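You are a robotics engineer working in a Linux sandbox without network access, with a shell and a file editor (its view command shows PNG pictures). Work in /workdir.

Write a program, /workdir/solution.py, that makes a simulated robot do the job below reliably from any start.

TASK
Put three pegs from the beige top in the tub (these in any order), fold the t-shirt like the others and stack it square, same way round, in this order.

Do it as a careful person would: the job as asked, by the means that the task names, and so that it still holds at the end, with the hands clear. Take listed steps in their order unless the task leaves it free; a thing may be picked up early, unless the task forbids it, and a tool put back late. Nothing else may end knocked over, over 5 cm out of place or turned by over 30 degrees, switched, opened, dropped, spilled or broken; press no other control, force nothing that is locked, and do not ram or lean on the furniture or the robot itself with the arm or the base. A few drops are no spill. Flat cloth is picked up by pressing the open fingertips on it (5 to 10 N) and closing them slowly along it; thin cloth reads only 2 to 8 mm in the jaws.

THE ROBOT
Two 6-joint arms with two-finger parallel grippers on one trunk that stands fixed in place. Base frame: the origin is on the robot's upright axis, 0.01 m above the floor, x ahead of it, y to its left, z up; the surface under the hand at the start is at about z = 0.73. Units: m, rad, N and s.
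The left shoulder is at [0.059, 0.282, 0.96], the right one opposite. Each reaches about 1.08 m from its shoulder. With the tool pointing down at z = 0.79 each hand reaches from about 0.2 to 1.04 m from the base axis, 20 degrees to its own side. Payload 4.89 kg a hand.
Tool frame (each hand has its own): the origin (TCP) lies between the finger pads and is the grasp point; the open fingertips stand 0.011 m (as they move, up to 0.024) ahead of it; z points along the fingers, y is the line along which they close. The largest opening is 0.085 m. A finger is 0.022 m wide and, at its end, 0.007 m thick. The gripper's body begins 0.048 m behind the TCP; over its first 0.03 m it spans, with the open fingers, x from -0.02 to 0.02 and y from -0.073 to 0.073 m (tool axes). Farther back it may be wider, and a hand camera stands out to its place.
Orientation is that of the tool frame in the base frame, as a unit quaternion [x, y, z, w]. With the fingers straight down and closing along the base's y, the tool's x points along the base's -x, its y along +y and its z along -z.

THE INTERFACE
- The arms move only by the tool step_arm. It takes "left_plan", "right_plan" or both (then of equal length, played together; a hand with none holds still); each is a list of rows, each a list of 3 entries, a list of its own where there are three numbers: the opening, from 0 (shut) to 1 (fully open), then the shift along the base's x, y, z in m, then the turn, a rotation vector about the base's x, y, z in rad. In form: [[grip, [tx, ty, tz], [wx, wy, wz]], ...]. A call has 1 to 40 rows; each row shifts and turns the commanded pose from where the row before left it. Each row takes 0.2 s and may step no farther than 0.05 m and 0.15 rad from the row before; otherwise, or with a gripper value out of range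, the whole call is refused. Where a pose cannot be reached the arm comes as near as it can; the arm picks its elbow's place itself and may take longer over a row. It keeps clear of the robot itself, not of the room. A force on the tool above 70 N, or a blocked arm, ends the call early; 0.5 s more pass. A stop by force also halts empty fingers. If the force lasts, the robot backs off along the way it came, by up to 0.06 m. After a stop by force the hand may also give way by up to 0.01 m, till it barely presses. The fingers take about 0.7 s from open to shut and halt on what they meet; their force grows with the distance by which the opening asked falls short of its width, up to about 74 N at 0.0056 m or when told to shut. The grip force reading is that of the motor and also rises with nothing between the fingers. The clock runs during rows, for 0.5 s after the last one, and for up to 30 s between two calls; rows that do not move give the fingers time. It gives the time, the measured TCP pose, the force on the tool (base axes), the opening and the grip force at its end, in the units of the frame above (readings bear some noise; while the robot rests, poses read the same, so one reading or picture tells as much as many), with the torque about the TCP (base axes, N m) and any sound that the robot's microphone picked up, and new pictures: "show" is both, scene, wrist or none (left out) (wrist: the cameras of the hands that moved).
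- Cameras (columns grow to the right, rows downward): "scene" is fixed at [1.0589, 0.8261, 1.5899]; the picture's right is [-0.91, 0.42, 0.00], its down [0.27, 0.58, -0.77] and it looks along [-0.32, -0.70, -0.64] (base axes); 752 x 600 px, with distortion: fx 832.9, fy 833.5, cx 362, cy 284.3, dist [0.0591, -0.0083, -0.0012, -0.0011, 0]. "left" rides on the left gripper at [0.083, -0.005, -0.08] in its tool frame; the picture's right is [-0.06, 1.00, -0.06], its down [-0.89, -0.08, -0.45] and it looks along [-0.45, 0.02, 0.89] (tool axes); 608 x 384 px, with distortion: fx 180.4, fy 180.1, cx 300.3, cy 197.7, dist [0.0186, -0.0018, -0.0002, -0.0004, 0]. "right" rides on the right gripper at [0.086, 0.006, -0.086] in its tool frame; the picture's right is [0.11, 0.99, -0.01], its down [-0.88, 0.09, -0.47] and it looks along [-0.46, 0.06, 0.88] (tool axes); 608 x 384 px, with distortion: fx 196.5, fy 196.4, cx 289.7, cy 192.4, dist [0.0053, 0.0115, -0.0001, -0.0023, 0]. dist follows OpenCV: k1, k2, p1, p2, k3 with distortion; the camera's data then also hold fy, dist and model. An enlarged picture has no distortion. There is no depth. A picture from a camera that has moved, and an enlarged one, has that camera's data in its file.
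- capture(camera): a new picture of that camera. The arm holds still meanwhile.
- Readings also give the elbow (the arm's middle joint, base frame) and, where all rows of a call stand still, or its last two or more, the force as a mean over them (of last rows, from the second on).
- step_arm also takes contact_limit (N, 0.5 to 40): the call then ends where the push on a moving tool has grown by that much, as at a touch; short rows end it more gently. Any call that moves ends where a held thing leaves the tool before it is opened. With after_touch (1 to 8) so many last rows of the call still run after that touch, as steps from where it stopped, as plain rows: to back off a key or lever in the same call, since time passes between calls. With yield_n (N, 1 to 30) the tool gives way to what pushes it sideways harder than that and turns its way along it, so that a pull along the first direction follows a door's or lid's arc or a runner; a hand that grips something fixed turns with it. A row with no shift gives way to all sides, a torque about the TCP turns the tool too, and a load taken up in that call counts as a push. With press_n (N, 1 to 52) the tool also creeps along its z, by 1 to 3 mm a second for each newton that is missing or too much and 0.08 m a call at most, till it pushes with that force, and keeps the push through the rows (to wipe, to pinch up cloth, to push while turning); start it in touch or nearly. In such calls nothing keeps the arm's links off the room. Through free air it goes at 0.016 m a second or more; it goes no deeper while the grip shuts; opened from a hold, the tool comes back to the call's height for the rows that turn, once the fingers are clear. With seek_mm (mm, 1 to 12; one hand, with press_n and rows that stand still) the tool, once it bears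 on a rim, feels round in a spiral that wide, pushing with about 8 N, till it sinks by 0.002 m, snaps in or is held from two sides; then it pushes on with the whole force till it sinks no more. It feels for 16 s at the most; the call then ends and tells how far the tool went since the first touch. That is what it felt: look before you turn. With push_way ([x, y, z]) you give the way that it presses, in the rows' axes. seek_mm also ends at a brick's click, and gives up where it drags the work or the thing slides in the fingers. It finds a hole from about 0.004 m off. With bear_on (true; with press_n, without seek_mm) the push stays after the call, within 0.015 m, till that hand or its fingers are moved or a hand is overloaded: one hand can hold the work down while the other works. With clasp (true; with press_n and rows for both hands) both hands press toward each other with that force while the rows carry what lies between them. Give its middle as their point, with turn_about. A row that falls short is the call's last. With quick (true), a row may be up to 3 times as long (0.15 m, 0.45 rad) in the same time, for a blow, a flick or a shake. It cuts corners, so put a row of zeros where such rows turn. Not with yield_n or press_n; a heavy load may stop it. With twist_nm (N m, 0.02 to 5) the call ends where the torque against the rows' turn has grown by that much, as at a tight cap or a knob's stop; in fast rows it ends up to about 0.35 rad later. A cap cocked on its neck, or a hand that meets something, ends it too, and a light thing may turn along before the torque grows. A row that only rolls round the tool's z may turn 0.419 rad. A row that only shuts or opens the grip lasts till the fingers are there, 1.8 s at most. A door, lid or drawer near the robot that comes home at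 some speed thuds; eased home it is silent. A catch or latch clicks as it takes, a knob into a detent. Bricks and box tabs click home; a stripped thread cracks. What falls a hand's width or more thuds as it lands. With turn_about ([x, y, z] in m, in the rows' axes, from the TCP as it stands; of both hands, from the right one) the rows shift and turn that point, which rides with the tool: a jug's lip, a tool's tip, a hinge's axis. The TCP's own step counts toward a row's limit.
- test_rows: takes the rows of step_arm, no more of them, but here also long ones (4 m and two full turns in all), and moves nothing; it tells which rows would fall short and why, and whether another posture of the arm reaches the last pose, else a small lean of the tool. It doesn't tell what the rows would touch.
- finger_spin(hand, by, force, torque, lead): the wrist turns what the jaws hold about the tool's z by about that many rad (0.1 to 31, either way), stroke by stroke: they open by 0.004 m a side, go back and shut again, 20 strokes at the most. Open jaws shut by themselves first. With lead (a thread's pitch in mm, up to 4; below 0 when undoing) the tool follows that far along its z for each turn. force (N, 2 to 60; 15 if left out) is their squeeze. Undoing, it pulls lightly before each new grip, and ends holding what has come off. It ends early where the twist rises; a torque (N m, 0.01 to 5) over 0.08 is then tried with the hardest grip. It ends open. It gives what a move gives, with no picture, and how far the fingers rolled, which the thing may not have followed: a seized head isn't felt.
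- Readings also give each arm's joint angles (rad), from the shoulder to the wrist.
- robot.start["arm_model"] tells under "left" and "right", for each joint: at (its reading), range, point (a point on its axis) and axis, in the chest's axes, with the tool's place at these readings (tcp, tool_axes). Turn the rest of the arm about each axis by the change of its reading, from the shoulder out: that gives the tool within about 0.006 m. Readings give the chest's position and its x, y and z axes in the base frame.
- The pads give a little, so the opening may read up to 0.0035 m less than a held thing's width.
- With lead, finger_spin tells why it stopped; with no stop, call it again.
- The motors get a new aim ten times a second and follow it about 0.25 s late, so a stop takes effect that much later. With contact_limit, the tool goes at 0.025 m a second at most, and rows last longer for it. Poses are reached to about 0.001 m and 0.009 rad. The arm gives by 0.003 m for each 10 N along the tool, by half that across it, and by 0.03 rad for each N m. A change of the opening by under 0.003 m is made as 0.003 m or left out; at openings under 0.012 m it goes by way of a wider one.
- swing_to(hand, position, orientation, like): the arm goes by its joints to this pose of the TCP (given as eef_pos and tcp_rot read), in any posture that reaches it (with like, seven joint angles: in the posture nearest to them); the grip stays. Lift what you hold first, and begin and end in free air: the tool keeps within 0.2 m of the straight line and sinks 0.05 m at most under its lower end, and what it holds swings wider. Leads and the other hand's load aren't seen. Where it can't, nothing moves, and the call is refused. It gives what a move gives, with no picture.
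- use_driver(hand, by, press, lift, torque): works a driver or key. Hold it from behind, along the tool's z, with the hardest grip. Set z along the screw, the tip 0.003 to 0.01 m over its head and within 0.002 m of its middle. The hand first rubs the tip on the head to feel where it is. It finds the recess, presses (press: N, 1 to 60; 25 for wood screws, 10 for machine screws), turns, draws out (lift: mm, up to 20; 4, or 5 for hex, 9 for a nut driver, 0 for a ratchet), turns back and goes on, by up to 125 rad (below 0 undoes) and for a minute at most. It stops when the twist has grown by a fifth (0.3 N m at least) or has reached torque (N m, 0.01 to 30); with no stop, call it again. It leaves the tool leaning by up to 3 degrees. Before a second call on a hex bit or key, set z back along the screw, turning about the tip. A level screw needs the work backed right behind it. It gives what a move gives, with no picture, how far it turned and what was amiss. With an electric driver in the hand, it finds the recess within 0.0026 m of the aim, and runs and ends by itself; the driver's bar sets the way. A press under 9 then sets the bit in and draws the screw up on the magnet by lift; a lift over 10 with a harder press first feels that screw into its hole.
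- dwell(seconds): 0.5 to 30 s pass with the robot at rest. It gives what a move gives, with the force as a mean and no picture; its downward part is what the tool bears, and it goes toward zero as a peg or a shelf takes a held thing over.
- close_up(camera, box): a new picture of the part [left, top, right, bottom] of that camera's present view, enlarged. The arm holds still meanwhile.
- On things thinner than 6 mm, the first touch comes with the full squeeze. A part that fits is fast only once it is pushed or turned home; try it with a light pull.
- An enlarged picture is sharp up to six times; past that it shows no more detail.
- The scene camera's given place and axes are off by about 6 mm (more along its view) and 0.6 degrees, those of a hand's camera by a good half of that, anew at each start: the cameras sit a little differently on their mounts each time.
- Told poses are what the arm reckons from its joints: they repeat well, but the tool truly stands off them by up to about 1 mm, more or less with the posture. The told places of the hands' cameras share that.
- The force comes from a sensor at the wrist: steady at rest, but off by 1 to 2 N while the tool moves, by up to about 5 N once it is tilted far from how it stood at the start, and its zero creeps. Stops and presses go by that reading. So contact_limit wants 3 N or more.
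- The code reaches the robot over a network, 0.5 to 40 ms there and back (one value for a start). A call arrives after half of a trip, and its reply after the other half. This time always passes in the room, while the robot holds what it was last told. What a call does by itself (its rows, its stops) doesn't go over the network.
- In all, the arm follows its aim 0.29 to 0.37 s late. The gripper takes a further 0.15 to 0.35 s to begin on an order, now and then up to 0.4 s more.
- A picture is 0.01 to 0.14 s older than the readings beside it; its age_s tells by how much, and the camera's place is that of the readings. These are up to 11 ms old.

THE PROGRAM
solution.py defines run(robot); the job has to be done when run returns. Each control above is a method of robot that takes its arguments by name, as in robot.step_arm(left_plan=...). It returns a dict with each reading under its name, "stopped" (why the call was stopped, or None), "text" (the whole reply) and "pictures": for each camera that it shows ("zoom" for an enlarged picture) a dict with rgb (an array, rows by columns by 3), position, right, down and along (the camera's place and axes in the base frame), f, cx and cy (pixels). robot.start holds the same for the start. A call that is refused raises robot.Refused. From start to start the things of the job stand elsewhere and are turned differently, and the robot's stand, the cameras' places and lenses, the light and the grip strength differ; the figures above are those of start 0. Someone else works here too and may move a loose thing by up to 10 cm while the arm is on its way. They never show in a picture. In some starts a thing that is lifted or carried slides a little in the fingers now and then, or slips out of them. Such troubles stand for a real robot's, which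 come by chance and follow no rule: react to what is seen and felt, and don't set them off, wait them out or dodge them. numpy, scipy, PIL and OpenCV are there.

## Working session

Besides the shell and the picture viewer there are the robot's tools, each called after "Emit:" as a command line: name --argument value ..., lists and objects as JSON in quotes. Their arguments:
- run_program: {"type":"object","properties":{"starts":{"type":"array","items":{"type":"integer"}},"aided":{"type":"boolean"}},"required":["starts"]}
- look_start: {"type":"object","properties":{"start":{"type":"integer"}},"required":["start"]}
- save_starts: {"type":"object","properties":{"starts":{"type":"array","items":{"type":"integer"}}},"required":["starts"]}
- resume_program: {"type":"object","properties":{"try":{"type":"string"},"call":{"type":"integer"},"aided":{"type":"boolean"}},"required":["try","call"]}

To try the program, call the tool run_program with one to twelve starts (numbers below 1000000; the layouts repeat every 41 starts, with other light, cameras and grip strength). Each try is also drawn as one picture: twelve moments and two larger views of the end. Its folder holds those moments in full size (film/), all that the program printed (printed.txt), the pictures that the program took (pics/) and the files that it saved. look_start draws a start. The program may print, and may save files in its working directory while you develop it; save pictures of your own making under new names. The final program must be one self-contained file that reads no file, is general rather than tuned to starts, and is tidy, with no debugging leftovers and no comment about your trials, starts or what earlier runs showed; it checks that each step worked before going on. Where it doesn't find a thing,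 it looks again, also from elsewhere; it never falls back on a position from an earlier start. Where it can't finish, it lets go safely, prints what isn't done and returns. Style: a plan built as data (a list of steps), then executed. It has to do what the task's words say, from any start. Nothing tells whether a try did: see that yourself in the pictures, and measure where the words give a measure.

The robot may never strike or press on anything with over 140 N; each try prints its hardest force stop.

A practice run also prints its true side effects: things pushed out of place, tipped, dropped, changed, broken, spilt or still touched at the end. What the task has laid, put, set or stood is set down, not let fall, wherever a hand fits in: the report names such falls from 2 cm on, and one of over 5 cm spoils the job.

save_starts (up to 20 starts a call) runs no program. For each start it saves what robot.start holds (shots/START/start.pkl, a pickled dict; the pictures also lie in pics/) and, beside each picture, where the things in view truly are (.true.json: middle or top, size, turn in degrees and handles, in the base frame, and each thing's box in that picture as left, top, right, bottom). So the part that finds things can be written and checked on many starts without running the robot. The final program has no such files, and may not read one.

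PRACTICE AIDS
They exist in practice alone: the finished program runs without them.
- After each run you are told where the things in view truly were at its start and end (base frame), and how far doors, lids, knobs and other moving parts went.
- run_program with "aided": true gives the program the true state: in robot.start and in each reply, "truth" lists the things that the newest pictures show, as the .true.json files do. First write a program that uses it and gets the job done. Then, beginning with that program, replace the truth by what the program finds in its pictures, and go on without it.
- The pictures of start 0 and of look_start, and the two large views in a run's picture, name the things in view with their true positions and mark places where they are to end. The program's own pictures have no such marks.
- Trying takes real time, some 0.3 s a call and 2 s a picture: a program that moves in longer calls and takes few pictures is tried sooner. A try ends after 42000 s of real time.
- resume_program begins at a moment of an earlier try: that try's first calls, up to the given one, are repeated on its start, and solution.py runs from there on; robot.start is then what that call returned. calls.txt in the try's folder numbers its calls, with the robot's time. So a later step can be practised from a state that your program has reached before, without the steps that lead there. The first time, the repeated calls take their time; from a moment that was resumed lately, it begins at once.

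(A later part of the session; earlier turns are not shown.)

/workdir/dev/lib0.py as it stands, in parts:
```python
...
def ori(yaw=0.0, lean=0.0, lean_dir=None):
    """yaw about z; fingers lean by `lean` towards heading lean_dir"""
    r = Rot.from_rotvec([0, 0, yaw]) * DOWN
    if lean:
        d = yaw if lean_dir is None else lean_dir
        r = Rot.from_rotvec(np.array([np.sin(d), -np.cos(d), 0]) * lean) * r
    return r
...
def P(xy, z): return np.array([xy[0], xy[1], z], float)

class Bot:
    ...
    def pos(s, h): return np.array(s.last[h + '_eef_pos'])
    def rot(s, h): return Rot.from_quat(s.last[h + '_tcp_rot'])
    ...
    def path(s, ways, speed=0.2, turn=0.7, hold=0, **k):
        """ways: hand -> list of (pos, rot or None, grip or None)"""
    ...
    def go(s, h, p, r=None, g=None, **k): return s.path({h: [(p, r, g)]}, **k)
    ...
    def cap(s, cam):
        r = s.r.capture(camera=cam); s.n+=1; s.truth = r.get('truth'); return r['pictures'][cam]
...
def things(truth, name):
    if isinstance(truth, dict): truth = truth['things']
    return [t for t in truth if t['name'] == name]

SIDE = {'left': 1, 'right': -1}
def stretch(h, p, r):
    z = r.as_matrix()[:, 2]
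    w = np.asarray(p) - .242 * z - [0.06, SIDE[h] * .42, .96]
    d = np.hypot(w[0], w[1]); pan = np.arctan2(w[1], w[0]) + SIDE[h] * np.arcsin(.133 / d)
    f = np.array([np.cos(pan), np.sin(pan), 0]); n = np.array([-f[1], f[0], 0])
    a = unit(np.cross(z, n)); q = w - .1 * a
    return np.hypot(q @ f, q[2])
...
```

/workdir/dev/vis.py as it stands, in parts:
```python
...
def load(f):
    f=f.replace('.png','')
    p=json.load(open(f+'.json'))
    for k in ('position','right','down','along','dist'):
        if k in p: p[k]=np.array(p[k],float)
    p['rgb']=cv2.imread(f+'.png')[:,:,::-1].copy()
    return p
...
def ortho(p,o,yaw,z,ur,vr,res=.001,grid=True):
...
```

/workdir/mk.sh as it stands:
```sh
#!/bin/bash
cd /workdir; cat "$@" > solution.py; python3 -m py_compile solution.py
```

View /workdir/pics/m0.png

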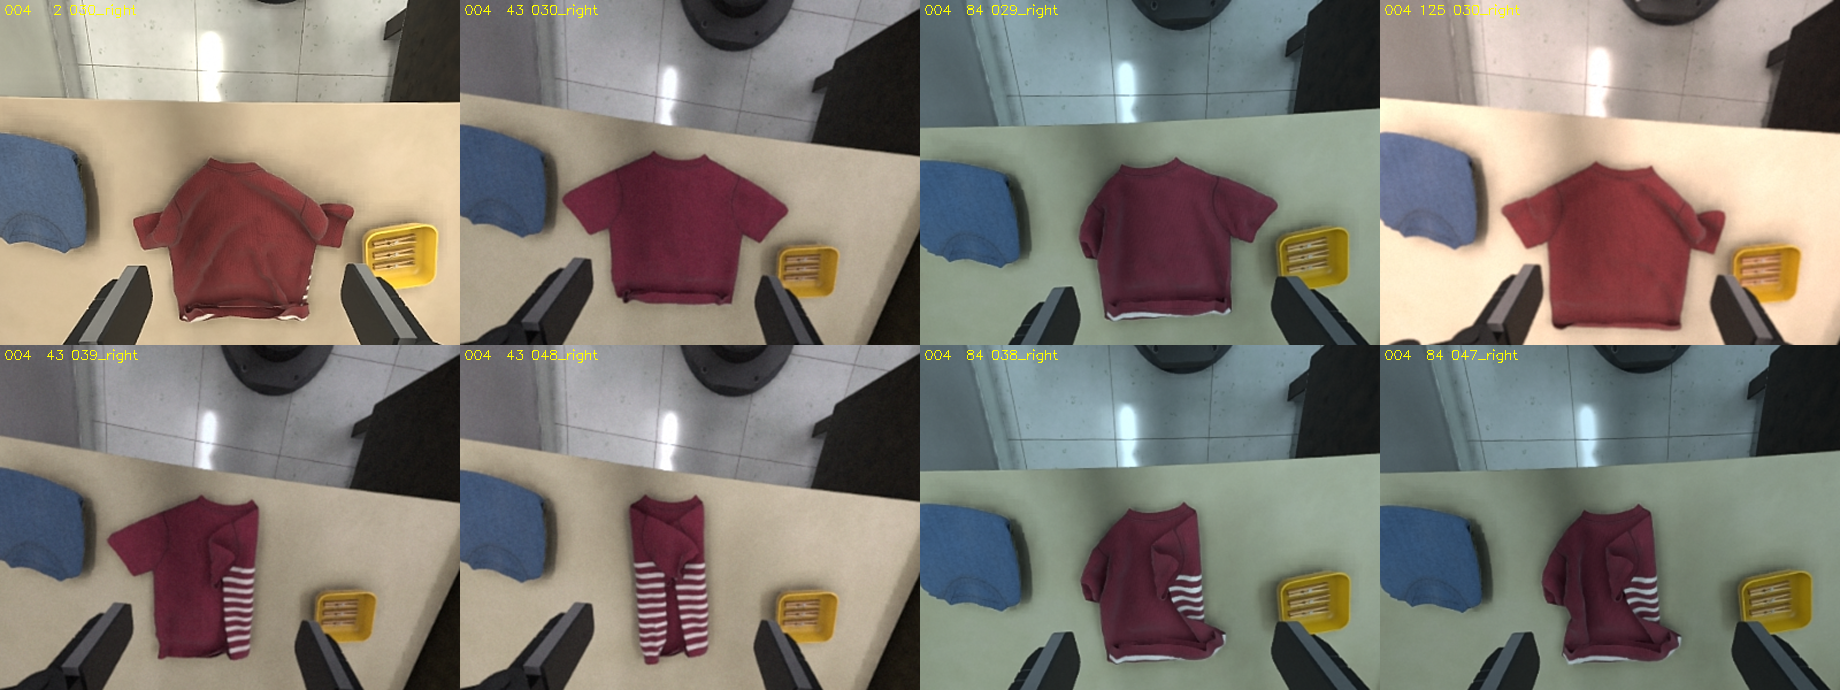

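```bash
cd /workdir; for s in 43 84 125; do awk '{printf "%s:%.1f ", $1, $2-p; p=$2}' runs/004_start$s/calls.txt; echo; done
cat > dev/e3.py <<'E'
def run(robot):
    b = Bot(robot); T = robot.start['truth']
    off = {h: b.rot(h).inv().apply(robot.start['pictures'][h]['position'] - b.pos(h)) for h in SIDE}
    def view(h, xy, H):
        d = np.array(xy[:2]) - [.06, SIDE[h]*.42]; head = np.arctan2(d[1], d[0])
        for a in np.arange(0, 1, .03):
            r = ori(-SIDE[h]*np.pi/2, a, head) * Rot.from_rotvec([0, .17, 0])
            p = P(xy, .74+H) - r.apply(off[h])
            if stretch(h, p, r) < .79: break
        b.go(h, p, r, 1, speed=.24); print(h, a)
        return b.cap(h)
    sh = things(T, 'striped t-shirt')[0]['centre']
    b.go('left', [.45, .42, 1.1], ori(-np.pi/2))
    view('right', [sh[0]-.04, sh[1]], .5)
    pl = things(b.truth, 'folded blue t-shirt') or things(T, 'folded blue t-shirt')
    view('right', pl[0]['centre'] if pl else [sh[0], sh[1]-.3], .33); T2 = b.truth
    b.go('right', [.45, -.35, 1.1], ori(np.pi/2))
    pg = np.mean([p['centre'] for p in things(T, 'peg')], 0)
    view('left', pg+[.04, 0, 0], .33); T3 = b.truth
    view('left', things(T, 'peg')[0]['centre'], .2)
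    pickle.dump([T, T2, T3], open('truth.pkl', 'wb'))
E
./mk.sh dev/lib0.py dev/e3.py
```

```text
1:3.0 2:1.8 3:2.0 4:1.2 5:1.2 6:2.0 7:1.2 8:2.4 9:1.2 10:1.2 11:1.8 12:1.4 13:2.2 14:1.2 15:1.2 16:3.2 17:3.2 18:4.5 19:2.4 20:2.2 21:1.4 22:1.8 23:3.5 24:0.0 25:0.0 26:3.3 27:4.2 28:3.8 29:1.2 30:1.0 31:1.7 32:0.1 33:0.0 34:2.4 35:9.4 36:3.8 37:1.2 38:1.0 39:2.5 40:0.0 41:0.0 
1:3.1 2:1.5 3:2.1 4:1.1 5:1.2 6:2.1 7:1.3 8:2.5 9:1.0 10:1.3 11:1.9 12:1.3 13:2.4 14:1.1 15:1.2 16:3.3 17:3.3 18:3.1 19:2.8 20:1.5 21:1.1 22:2.7 23:0.0 24:0.1 25:2.4 26:23.1 27:3.9 28:1.5 29:1.1 30:1.7 31:0.0 32:0.0 33:2.5 34:12.5 35:2.3 36:1.5 37:1.1 38:1.8 39:0.1 40:0.0 
1:3.1 2:1.5 3:2.1 4:1.2 5:1.3 6:2.1 7:1.9 8:2.5 9:1.1 10:1.2 11:1.9 12:2.1 13:2.3 14:1.3 15:1.3 16:3.6 17:10.5 18:3.3 19:2.9 20:2.5 21:1.9 22:1.0 23:4.0 24:0.0 25:0.1 26:2.2 27:5.5 28:1.3 29:1.5 30:1.8 31:2.4 32:0.0 33:0.1 34:3.3 35:5.5 36:0.9 37:1.5 38:1.2 39:3.4 40:0.0 41:0.1 
```

Emit:
run_program --starts '[0,1,4,5,6,7,8,9,10,13,14,18]' --aided true

```text
start 0: the program ran to its end; ended at 16 s after 10 calls; force stops 0; side effects: none; picture: runs/005_start0/film.png
truly, at the start (base frame, m): peg middle [0.776, 0.042, 0.735], turned -116.0 degrees; shirt tub top [0.884, 0.151, 0.734], turned -90.0 degrees; peg middle [0.737, 0.162, 0.735], turned -94.0 degrees; peg middle [0.778, 0.177, 0.735], turned -81.0 degrees; striped t-shirt middle [0.854, -0.139, 0.734], its own corners (two of the hem, then the upper outer ends) [[0.663, -0.027, 0.732], [0.698, -0.294, 0.734], [0.979, -0.327, 0.733], [0.835, -0.015, 0.744]], the middle of its top edge [1.008, -0.107, 0.732], 96% lying open; folded blue t-shirt middle [0.847, -0.453, 0.759]; folded green t-shirt middle [0.85, -0.46, 0.74]; tub middle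 [0.884, 0.151, 0.746], turned -90.0 degrees
truly, at the end (base frame, m): peg middle [0.776, 0.042, 0.735], turned -116.0 degrees; shirt tub top [0.884, 0.151, 0.734], turned -90.0 degrees; peg middle [0.737, 0.162, 0.735], turned -94.0 degrees; peg middle [0.778, 0.177, 0.735], turned -81.0 degrees; striped t-shirt middle [0.854, -0.139, 0.734], its own corners (two of the hem, then the upper outer ends) [[0.663, -0.027, 0.732], [0.698, -0.294, 0.734], [0.979, -0.327, 0.733], [0.835, -0.015, 0.744]], the middle of its top edge [1.008, -0.107, 0.732], 96% lying open; tub middle [0.884, 0.151, 0.746], turned -90.0 degrees; folded blue t-shirt middle [0.847, -0.453, 0.759]
right 0.44999999999999996
right 0.0
left 0.0
left 0.0

start 1: the program ran to its end; ended at 16 s after 10 calls; force stops 0; side effects: none; picture: runs/005_start1/film.png
truly, at the start (base frame, m): peg middle [0.682, 0.183, 0.748], turned -42.0 degrees; shirt tub top [0.828, 0.361, 0.747], turned -75.0 degrees; peg middle [0.771, 0.233, 0.748], turned -76.0 degrees; peg middle [0.699, 0.381, 0.748], turned -93.0 degrees; striped t-shirt middle [0.891, 0.082, 0.747], its own corners (two of the hem, then the upper outer ends) [[0.677, 0.133, 0.745], [0.783, -0.115, 0.747], [1.058, -0.053, 0.745], [0.909, 0.291, 0.745]], the middle of its top edge [1.016, 0.164, 0.745], 97% lying open; tub middle [0.828, 0.361, 0.758], turned -75.0 degrees; folded blue t-shirt middle [0.857, -0.198, 0.772]; folded green t-shirt middle [0.864, -0.202, 0.753]
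truly, at the end (base frame, m): peg middle [0.682, 0.183, 0.748], turned -42.0 degrees; shirt tub top [0.828, 0.361, 0.747], turned -75.0 degrees; peg middle [0.771, 0.233, 0.748], turned -76.0 degrees; peg middle [0.699, 0.381, 0.748], turned -93.0 degrees; striped t-shirt middle [0.891, 0.082, 0.747], its own corners (two of the hem, then the upper outer ends) [[0.677, 0.133, 0.745], [0.783, -0.115, 0.747], [1.058, -0.053, 0.745], [0.909, 0.291, 0.745]], the middle of its top edge [1.016, 0.164, 0.745], 97% lying open; tub middle [0.828, 0.361, 0.758], turned -75.0 degrees; folded blue t-shirt middle [0.857, -0.198, 0.772]; folded green t-shirt middle [0.864, -0.202, 0.753]
right 0.99
right 0.06
left 0.0
left 0.0

start 4: the program ran to its end; ended at 18 s after 10 calls; force stops 0; side effects: none; picture: runs/005_start4/film.png
truly, at the start (base frame, m): peg middle [0.778, -0.106, 0.741], turned -124.0 degrees; shirt tub top [0.91, -0.012, 0.74], turned -104.0 degrees; peg middle [0.726, -0.025, 0.741], turned -90.0 degrees; peg middle [0.803, 0.015, 0.741], turned -74.0 degrees; striped t-shirt middle [0.829, -0.284, 0.741], its own corners (two of the hem, then the upper outer ends) [[0.661, -0.148, 0.738], [0.645, -0.417, 0.741], [0.941, -0.431, 0.737], [0.937, -0.096, 0.739]], the middle of its top edge [0.927, -0.251, 0.747], 90% lying open; folded blue t-shirt middle [0.683, -0.616, 0.765]; folded green t-shirt middle [0.691, -0.618, 0.745]
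truly, at the end (base frame, m): peg middle [0.778, -0.106, 0.741], turned -124.0 degrees; shirt tub top [0.91, -0.012, 0.74], turned -104.0 degrees; peg middle [0.726, -0.025, 0.741], turned -90.0 degrees; peg middle [0.803, 0.015, 0.741], turned -74.0 degrees; striped t-shirt middle [0.829, -0.284, 0.741], its own corners (two of the hem, then the upper outer ends) [[0.661, -0.148, 0.738], [0.645, -0.417, 0.741], [0.941, -0.431, 0.737], [0.937, -0.096, 0.739]], the middle of its top edge [0.927, -0.251, 0.747], 90% lying open; tub middle [0.91, -0.012, 0.753], turned -104.0 degrees
right 0.0
right 0.0
left 0.51
left 0.44999999999999996

start 5: the program ran to its end; ended at 16 s after 10 calls; force stops 0; side effects: none; picture: runs/005_start5/film.png
truly, at the start (base frame, m): peg middle [0.754, 0.026, 0.755], turned -99.0 degrees; shirt tub top [0.874, 0.124, 0.754], turned -97.0 degrees; peg middle [0.705, 0.074, 0.755], turned -79.0 degrees; peg middle [0.769, 0.179, 0.755], turned -67.0 degrees; striped t-shirt middle [0.848, -0.172, 0.752], its own corners (two of the hem, then the upper outer ends) [[0.663, -0.054, 0.762], [0.672, -0.313, 0.755], [0.945, -0.377, 0.753], [0.926, 0.041, 0.752]], the middle of its top edge [1.008, -0.164, 0.752], 100% lying open; folded blue t-shirt middle [0.746, -0.5, 0.779]; folded green t-shirt middle [0.747, -0.508, 0.759]; tub middle [0.874, 0.124, 0.766], turned -97.0 degrees
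truly, at the end (base frame, m): peg middle [0.754, 0.026, 0.755], turned -99.0 degrees; shirt tub top [0.874, 0.124, 0.754], turned -97.0 degrees; peg middle [0.705, 0.074, 0.755], turned -79.0 degrees; peg middle [0.769, 0.179, 0.755], turned -67.0 degrees; striped t-shirt middle [0.848, -0.172, 0.752], its own corners (two of the hem, then the upper outer ends) [[0.663, -0.054, 0.762], [0.672, -0.313, 0.755], [0.945, -0.377, 0.753], [0.926, 0.041, 0.752]], the middle of its top edge [1.008, -0.164, 0.752], 100% lying open; tub middle [0.874, 0.124, 0.766], turned -97.0 degrees
right 0.27
right 0.0
left 0.0
left 0.0

start 6: the program ran to its end; ended at 17 s after 10 calls; force stops 0; side effects: none; picture: runs/005_start6/film.png
truly, at the start (base frame, m): peg middle [0.786, 0.18, 0.74], turned -99.0 degrees; shirt tub top [0.86, 0.147, 0.739], turned -97.0 degrees; peg middle [0.758, 0.024, 0.74], turned -95.0 degrees; peg middle [0.674, 0.127, 0.74], turned -61.0 degrees; striped t-shirt middle [0.849, -0.147, 0.738], its own corners (two of the hem, then the upper outer ends) [[0.657, -0.03, 0.737], [0.682, -0.298, 0.739], [0.962, -0.338, 0.738], [0.923, 0.061, 0.737]], the middle of its top edge [1.0, -0.123, 0.737], 100% lying open; tub middle [0.86, 0.147, 0.751], turned -97.0 degrees; folded blue t-shirt middle [0.88, -0.487, 0.764]; folded green t-shirt middle [0.88, -0.495, 0.745]
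truly, at the end (base frame, m): peg middle [0.786, 0.18, 0.74], turned -99.0 degrees; shirt tub top [0.86, 0.147, 0.739], turned -97.0 degrees; peg middle [0.758, 0.024, 0.74], turned -95.0 degrees; peg middle [0.674, 0.127, 0.74], turned -61.0 degrees; striped t-shirt middle [0.849, -0.147, 0.738], its own corners (two of the hem, then the upper outer ends) [[0.657, -0.03, 0.737], [0.682, -0.298, 0.739], [0.962, -0.338, 0.738], [0.923, 0.061, 0.737]], the middle of its top edge [1.0, -0.123, 0.737], 100% lying open; tub middle [0.86, 0.147, 0.751], turned -97.0 degrees
right 0.39
right 0.0
left 0.0
left 0.0

start 7: the program ran to its end; ended at 17 s after 10 calls; force stops 0; side effects: none; picture: runs/005_start7/film.png
truly, at the start (base frame, m): peg middle [0.665, -0.095, 0.738], turned -92.0 degrees; shirt tub top [0.874, -0.064, 0.738], turned -97.0 degrees; peg middle [0.731, -0.144, 0.738], turned -146.0 degrees; peg middle [0.774, -0.004, 0.738], turned -115.0 degrees; striped t-shirt middle [0.79, -0.341, 0.736], its own corners (two of the hem, then the upper outer ends) [[0.632, -0.178, 0.736], [0.588, -0.444, 0.738], [0.842, -0.562, 0.737], [0.911, -0.149, 0.737]], the middle of its top edge [0.949, -0.368, 0.735], 100% lying open; folded blue t-shirt middle [0.71, -0.661, 0.763]; folded green t-shirt middle [0.715, -0.668, 0.743]
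truly, at the end (base frame, m): peg middle [0.665, -0.095, 0.738], turned -92.0 degrees; shirt tub top [0.874, -0.064, 0.738], turned -97.0 degrees; peg middle [0.731, -0.144, 0.738], turned -146.0 degrees; peg middle [0.774, -0.004, 0.738], turned -115.0 degrees; striped t-shirt middle [0.79, -0.341, 0.736], its own corners (two of the hem, then the upper outer ends) [[0.632, -0.178, 0.736], [0.588, -0.444, 0.738], [0.842, -0.562, 0.737], [0.911, -0.149, 0.737]], the middle of its top edge [0.949, -0.368, 0.735], 100% lying open; tub middle [0.874, -0.064, 0.749], turned -97.0 degrees
right 0.0
right 0.0
left 0.48
left 0.0

start 8: the program ran to its end; ended at 16 s after 10 calls; force stops 0; side effects: none; picture: runs/005_start8/film.png
truly, at the start (base frame, m): peg middle [0.672, 0.221, 0.755], turned -74.0 degrees; shirt tub top [0.817, 0.378, 0.754], turned -71.0 degrees; peg middle [0.714, 0.409, 0.755], turned -82.0 degrees; peg middle [0.744, 0.278, 0.755], turned -116.0 degrees; striped t-shirt middle [0.88, 0.078, 0.753], its own corners (two of the hem, then the upper outer ends) [[0.667, 0.154, 0.751], [0.749, -0.103, 0.754], [1.03, -0.089, 0.752], [0.866, 0.228, 0.779]], the middle of its top edge [1.031, 0.133, 0.751], 100% lying open; tub middle [0.817, 0.378, 0.766], turned -71.0 degrees
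truly, at the end (base frame, m): peg middle [0.672, 0.221, 0.755], turned -74.0 degrees; shirt tub top [0.817, 0.378, 0.754], turned -71.0 degrees; peg middle [0.714, 0.409, 0.755], turned -82.0 degrees; peg middle [0.744, 0.278, 0.755], turned -116.0 degrees; striped t-shirt middle [0.88, 0.078, 0.753], its own corners (two of the hem, then the upper outer ends) [[0.667, 0.154, 0.751], [0.749, -0.103, 0.754], [1.03, -0.089, 0.752], [0.866, 0.228, 0.779]], the middle of its top edge [1.031, 0.133, 0.751], 100% lying open; tub middle [0.817, 0.378, 0.766], turned -71.0 degrees
right 0.99
right 0.15
left 0.0
left 0.0

start 9: the program ran to its end; ended at 16 s after 10 calls; force stops 0; side effects: none; picture: runs/005_start9/film.png
truly, at the start (base frame, m): peg middle [0.735, 0.289, 0.755], turned -66.0 degrees; shirt tub top [0.86, 0.262, 0.754], turned -94.0 degrees; peg middle [0.773, 0.134, 0.755], turned -79.0 degrees; peg middle [0.698, 0.13, 0.755], turned -56.0 degrees; striped t-shirt middle [0.873, -0.031, 0.753], its own corners (two of the hem, then the upper outer ends) [[0.662, 0.054, 0.752], [0.84, -0.087, 0.769], [1.0, -0.218, 0.751], [0.908, 0.189, 0.753]], the middle of its top edge [1.025, 0.0, 0.751], 97% lying open; tub middle [0.86, 0.262, 0.765], turned -94.0 degrees
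truly, at the end (base frame, m): peg middle [0.735, 0.289, 0.755], turned -66.0 degrees; shirt tub top [0.86, 0.262, 0.754], turned -94.0 degrees; peg middle [0.773, 0.134, 0.755], turned -79.0 degrees; peg middle [0.698, 0.13, 0.755], turned -56.0 degrees; striped t-shirt middle [0.873, -0.031, 0.753], its own corners (two of the hem, then the upper outer ends) [[0.662, 0.054, 0.752], [0.84, -0.087, 0.769], [1.0, -0.218, 0.751], [0.908, 0.189, 0.753]], the middle of its top edge [1.025, 0.0, 0.751], 97% lying open; tub middle [0.86, 0.262, 0.765], turned -94.0 degrees
right 0.84
right 0.0
left 0.0
left 0.0

start 10: the program ran to its end; ended at 15 s after 10 calls; force stops 0; side effects: none; picture: runs/005_start10/film.png
truly, at the start (base frame, m): peg middle [0.801, 0.039, 0.75], turned -108.0 degrees; shirt tub top [0.868, 0.174, 0.75], turned -89.0 degrees; peg middle [0.767, 0.197, 0.75], turned -81.0 degrees; peg middle [0.742, 0.03, 0.75], turned -131.0 degrees; striped t-shirt middle [0.865, -0.137, 0.748], its own corners (two of the hem, then the upper outer ends) [[0.668, -0.029, 0.748], [0.709, -0.295, 0.748], [0.966, -0.33, 0.752], [0.927, 0.082, 0.748]], the middle of its top edge [1.022, -0.118, 0.747], 100% lying open; folded blue t-shirt middle [0.769, -0.393, 0.775]; folded green t-shirt middle [0.774, -0.4, 0.755]; tub middle [0.868, 0.174, 0.762], turned -89.0 degrees
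truly, at the end (base frame, m): peg middle [0.801, 0.039, 0.75], turned -108.0 degrees; shirt tub top [0.868, 0.174, 0.75], turned -89.0 degrees; peg middle [0.767, 0.197, 0.75], turned -81.0 degrees; peg middle [0.742, 0.03, 0.75], turned -131.0 degrees; striped t-shirt middle [0.865, -0.137, 0.748], its own corners (two of the hem, then the upper outer ends) [[0.668, -0.029, 0.748], [0.709, -0.295, 0.748], [0.966, -0.33, 0.752], [0.927, 0.082, 0.748]], the middle of its top edge [1.022, -0.118, 0.747], 100% lying open; tub middle [0.868, 0.174, 0.762], turned -89.0 degrees; folded blue t-shirt middle [0.769, -0.393, 0.775]; folded green t-shirt middle [0.774, -0.4, 0.755]
right 0.44999999999999996
right 0.0
left 0.12
left 0.03

start 13: the program ran to its end; ended at 15 s after 10 calls; force stops 0; side effects: none; picture: runs/005_start13/film.png
truly, at the start (base frame, m): peg middle [0.743, 0.136, 0.742], turned -85.0 degrees; shirt tub top [0.875, 0.042, 0.741], turned -90.0 degrees; peg middle [0.761, -0.017, 0.742], turned -129.0 degrees; peg middle [0.786, 0.084, 0.742], turned -75.0 degrees; striped t-shirt middle [0.818, -0.247, 0.741], its own corners (two of the hem, then the upper outer ends) [[0.645, -0.099, 0.739], [0.632, -0.368, 0.741], [0.899, -0.454, 0.74], [0.893, -0.163, 0.758]], the middle of its top edge [0.978, -0.248, 0.739], 98% lying open; folded blue t-shirt middle [0.707, -0.494, 0.767]
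truly, at the end (base frame, m): peg middle [0.743, 0.136, 0.742], turned -85.0 degrees; shirt tub top [0.875, 0.042, 0.741], turned -90.0 degrees; peg middle [0.761, -0.017, 0.742], turned -129.0 degrees; peg middle [0.786, 0.084, 0.742], turned -75.0 degrees; striped t-shirt middle [0.818, -0.247, 0.741], its own corners (two of the hem, then the upper outer ends) [[0.645, -0.099, 0.739], [0.632, -0.368, 0.741], [0.899, -0.454, 0.74], [0.893, -0.163, 0.758]], the middle of its top edge [0.978, -0.248, 0.739], 98% lying open; tub middle [0.875, 0.042, 0.752], turned -90.0 degrees; folded blue t-shirt middle [0.707, -0.494, 0.767]
right 0.0
right 0.0
left 0.12
left 0.0

start 14: the program ran to its end; ended at 17 s after 10 calls; force stops 0; side effects: none; picture: runs/005_start14/film.png
truly, at the start (base frame, m): peg middle [0.746, 0.271, 0.744], turned -87.0 degrees; shirt tub top [0.857, 0.244, 0.743], turned -67.0 degrees; peg middle [0.664, 0.209, 0.744], turned -84.0 degrees; peg middle [0.75, 0.185, 0.744], turned -122.0 degrees; striped t-shirt middle [0.865, -0.064, 0.742], its own corners (two of the hem, then the upper outer ends) [[0.666, 0.045, 0.741], [0.709, -0.221, 0.742], [0.99, -0.247, 0.741], [0.891, 0.014, 0.763]], the middle of its top edge [1.022, -0.029, 0.74], 97% lying open; tub middle [0.857, 0.244, 0.754], turned -67.0 degrees
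truly, at the end (base frame, m): peg middle [0.746, 0.271, 0.744], turned -87.0 degrees; shirt tub top [0.857, 0.244, 0.743], turned -67.0 degrees; peg middle [0.664, 0.209, 0.744], turned -84.0 degrees; peg middle [0.75, 0.185, 0.744], turned -122.0 degrees; striped t-shirt middle [0.865, -0.064, 0.742], its own corners (two of the hem, then the upper outer ends) [[0.666, 0.045, 0.741], [0.709, -0.221, 0.742], [0.99, -0.247, 0.741], [0.891, 0.014, 0.763]], the middle of its top edge [1.022, -0.029, 0.74], 97% lying open; tub middle [0.857, 0.244, 0.754], turned -67.0 degrees
right 0.69
right 0.0
left 0.0
left 0.0

start 18: the program ran to its end; ended at 17 s after 10 calls; force stops 0; side effects: none; picture: runs/005_start18/film.png
truly, at the start (base frame, m): peg middle [0.774, -0.02, 0.745], turned -108.0 degrees; shirt tub top [0.886, 0.055, 0.745], turned -101.0 degrees; peg middle [0.786, 0.127, 0.745], turned -103.0 degrees; peg middle [0.72, -0.012, 0.745], turned -88.0 degrees; striped t-shirt middle [0.826, -0.226, 0.744], its own corners (two of the hem, then the upper outer ends) [[0.651, -0.094, 0.742], [0.646, -0.362, 0.743], [0.818, -0.316, 0.759], [0.923, -0.025, 0.743]], the middle of its top edge [0.988, -0.237, 0.743], 95% lying open
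truly, at the end (base frame, m): peg middle [0.774, -0.02, 0.745], turned -108.0 degrees; shirt tub top [0.886, 0.055, 0.745], turned -101.0 degrees; peg middle [0.786, 0.127, 0.745], turned -103.0 degrees; peg middle [0.72, -0.012, 0.745], turned -88.0 degrees; striped t-shirt middle [0.826, -0.226, 0.744], its own corners (two of the hem, then the upper outer ends) [[0.651, -0.094, 0.742], [0.646, -0.362, 0.743], [0.818, -0.316, 0.759], [0.923, -0.025, 0.743]], the middle of its top edge [0.988, -0.237, 0.743], 95% lying open; tub middle [0.886, 0.055, 0.757], turned -101.0 degrees
right 0.06
right 0.0
left 0.21
left 0.06
```

```bash
cd /workdir; ls runs/005_start0 runs/005_start0/pics | tr '\n' ' '; python3 -c "
import sys,pickle,glob;sys.path.insert(0,'dev')
from vis import *
ims=[]
for i in [0, 1, 4, 5, 6, 7, 8, 9, 10, 13, 14, 18]:
    T=pickle.load(open(f'runs/005_start{i}/truth.pkl','rb'))[0]
    z=[t for t in T if t['name']=='peg'][0]['foot_top_z'][0]
    c=[t for t in T if 'striped' in t['name']][0]['centre']
    p=load(sorted(glob.glob(f'runs/005_start{i}/pics/*right.png'))[1])
    a=ortho(p,(0,c[1]),0,z,(.5,1.15),(-.7,.5),.002,False)
    cv2.putText(a,str(i),(5,20),0,.7,(0,0,255),2);ims.append(a)
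cv2.imwrite('pics/m0.png',np.vstack([np.hstack(ims[j*3:j*3+3]) for j in range(4)]))
"
```

```text
runs/005_start0: calls.txt film film.png pics printed.txt solution.py truth.pkl  runs/005_start0/pics: 000_left.json 000_left.png 000_right.json 000_right.png 000_scene.json 000_scene.png 004_right.json 004_right.png 006_right.json 006_right.png 010_left.json 010_left.png 012_left.json 012_left.png 
```

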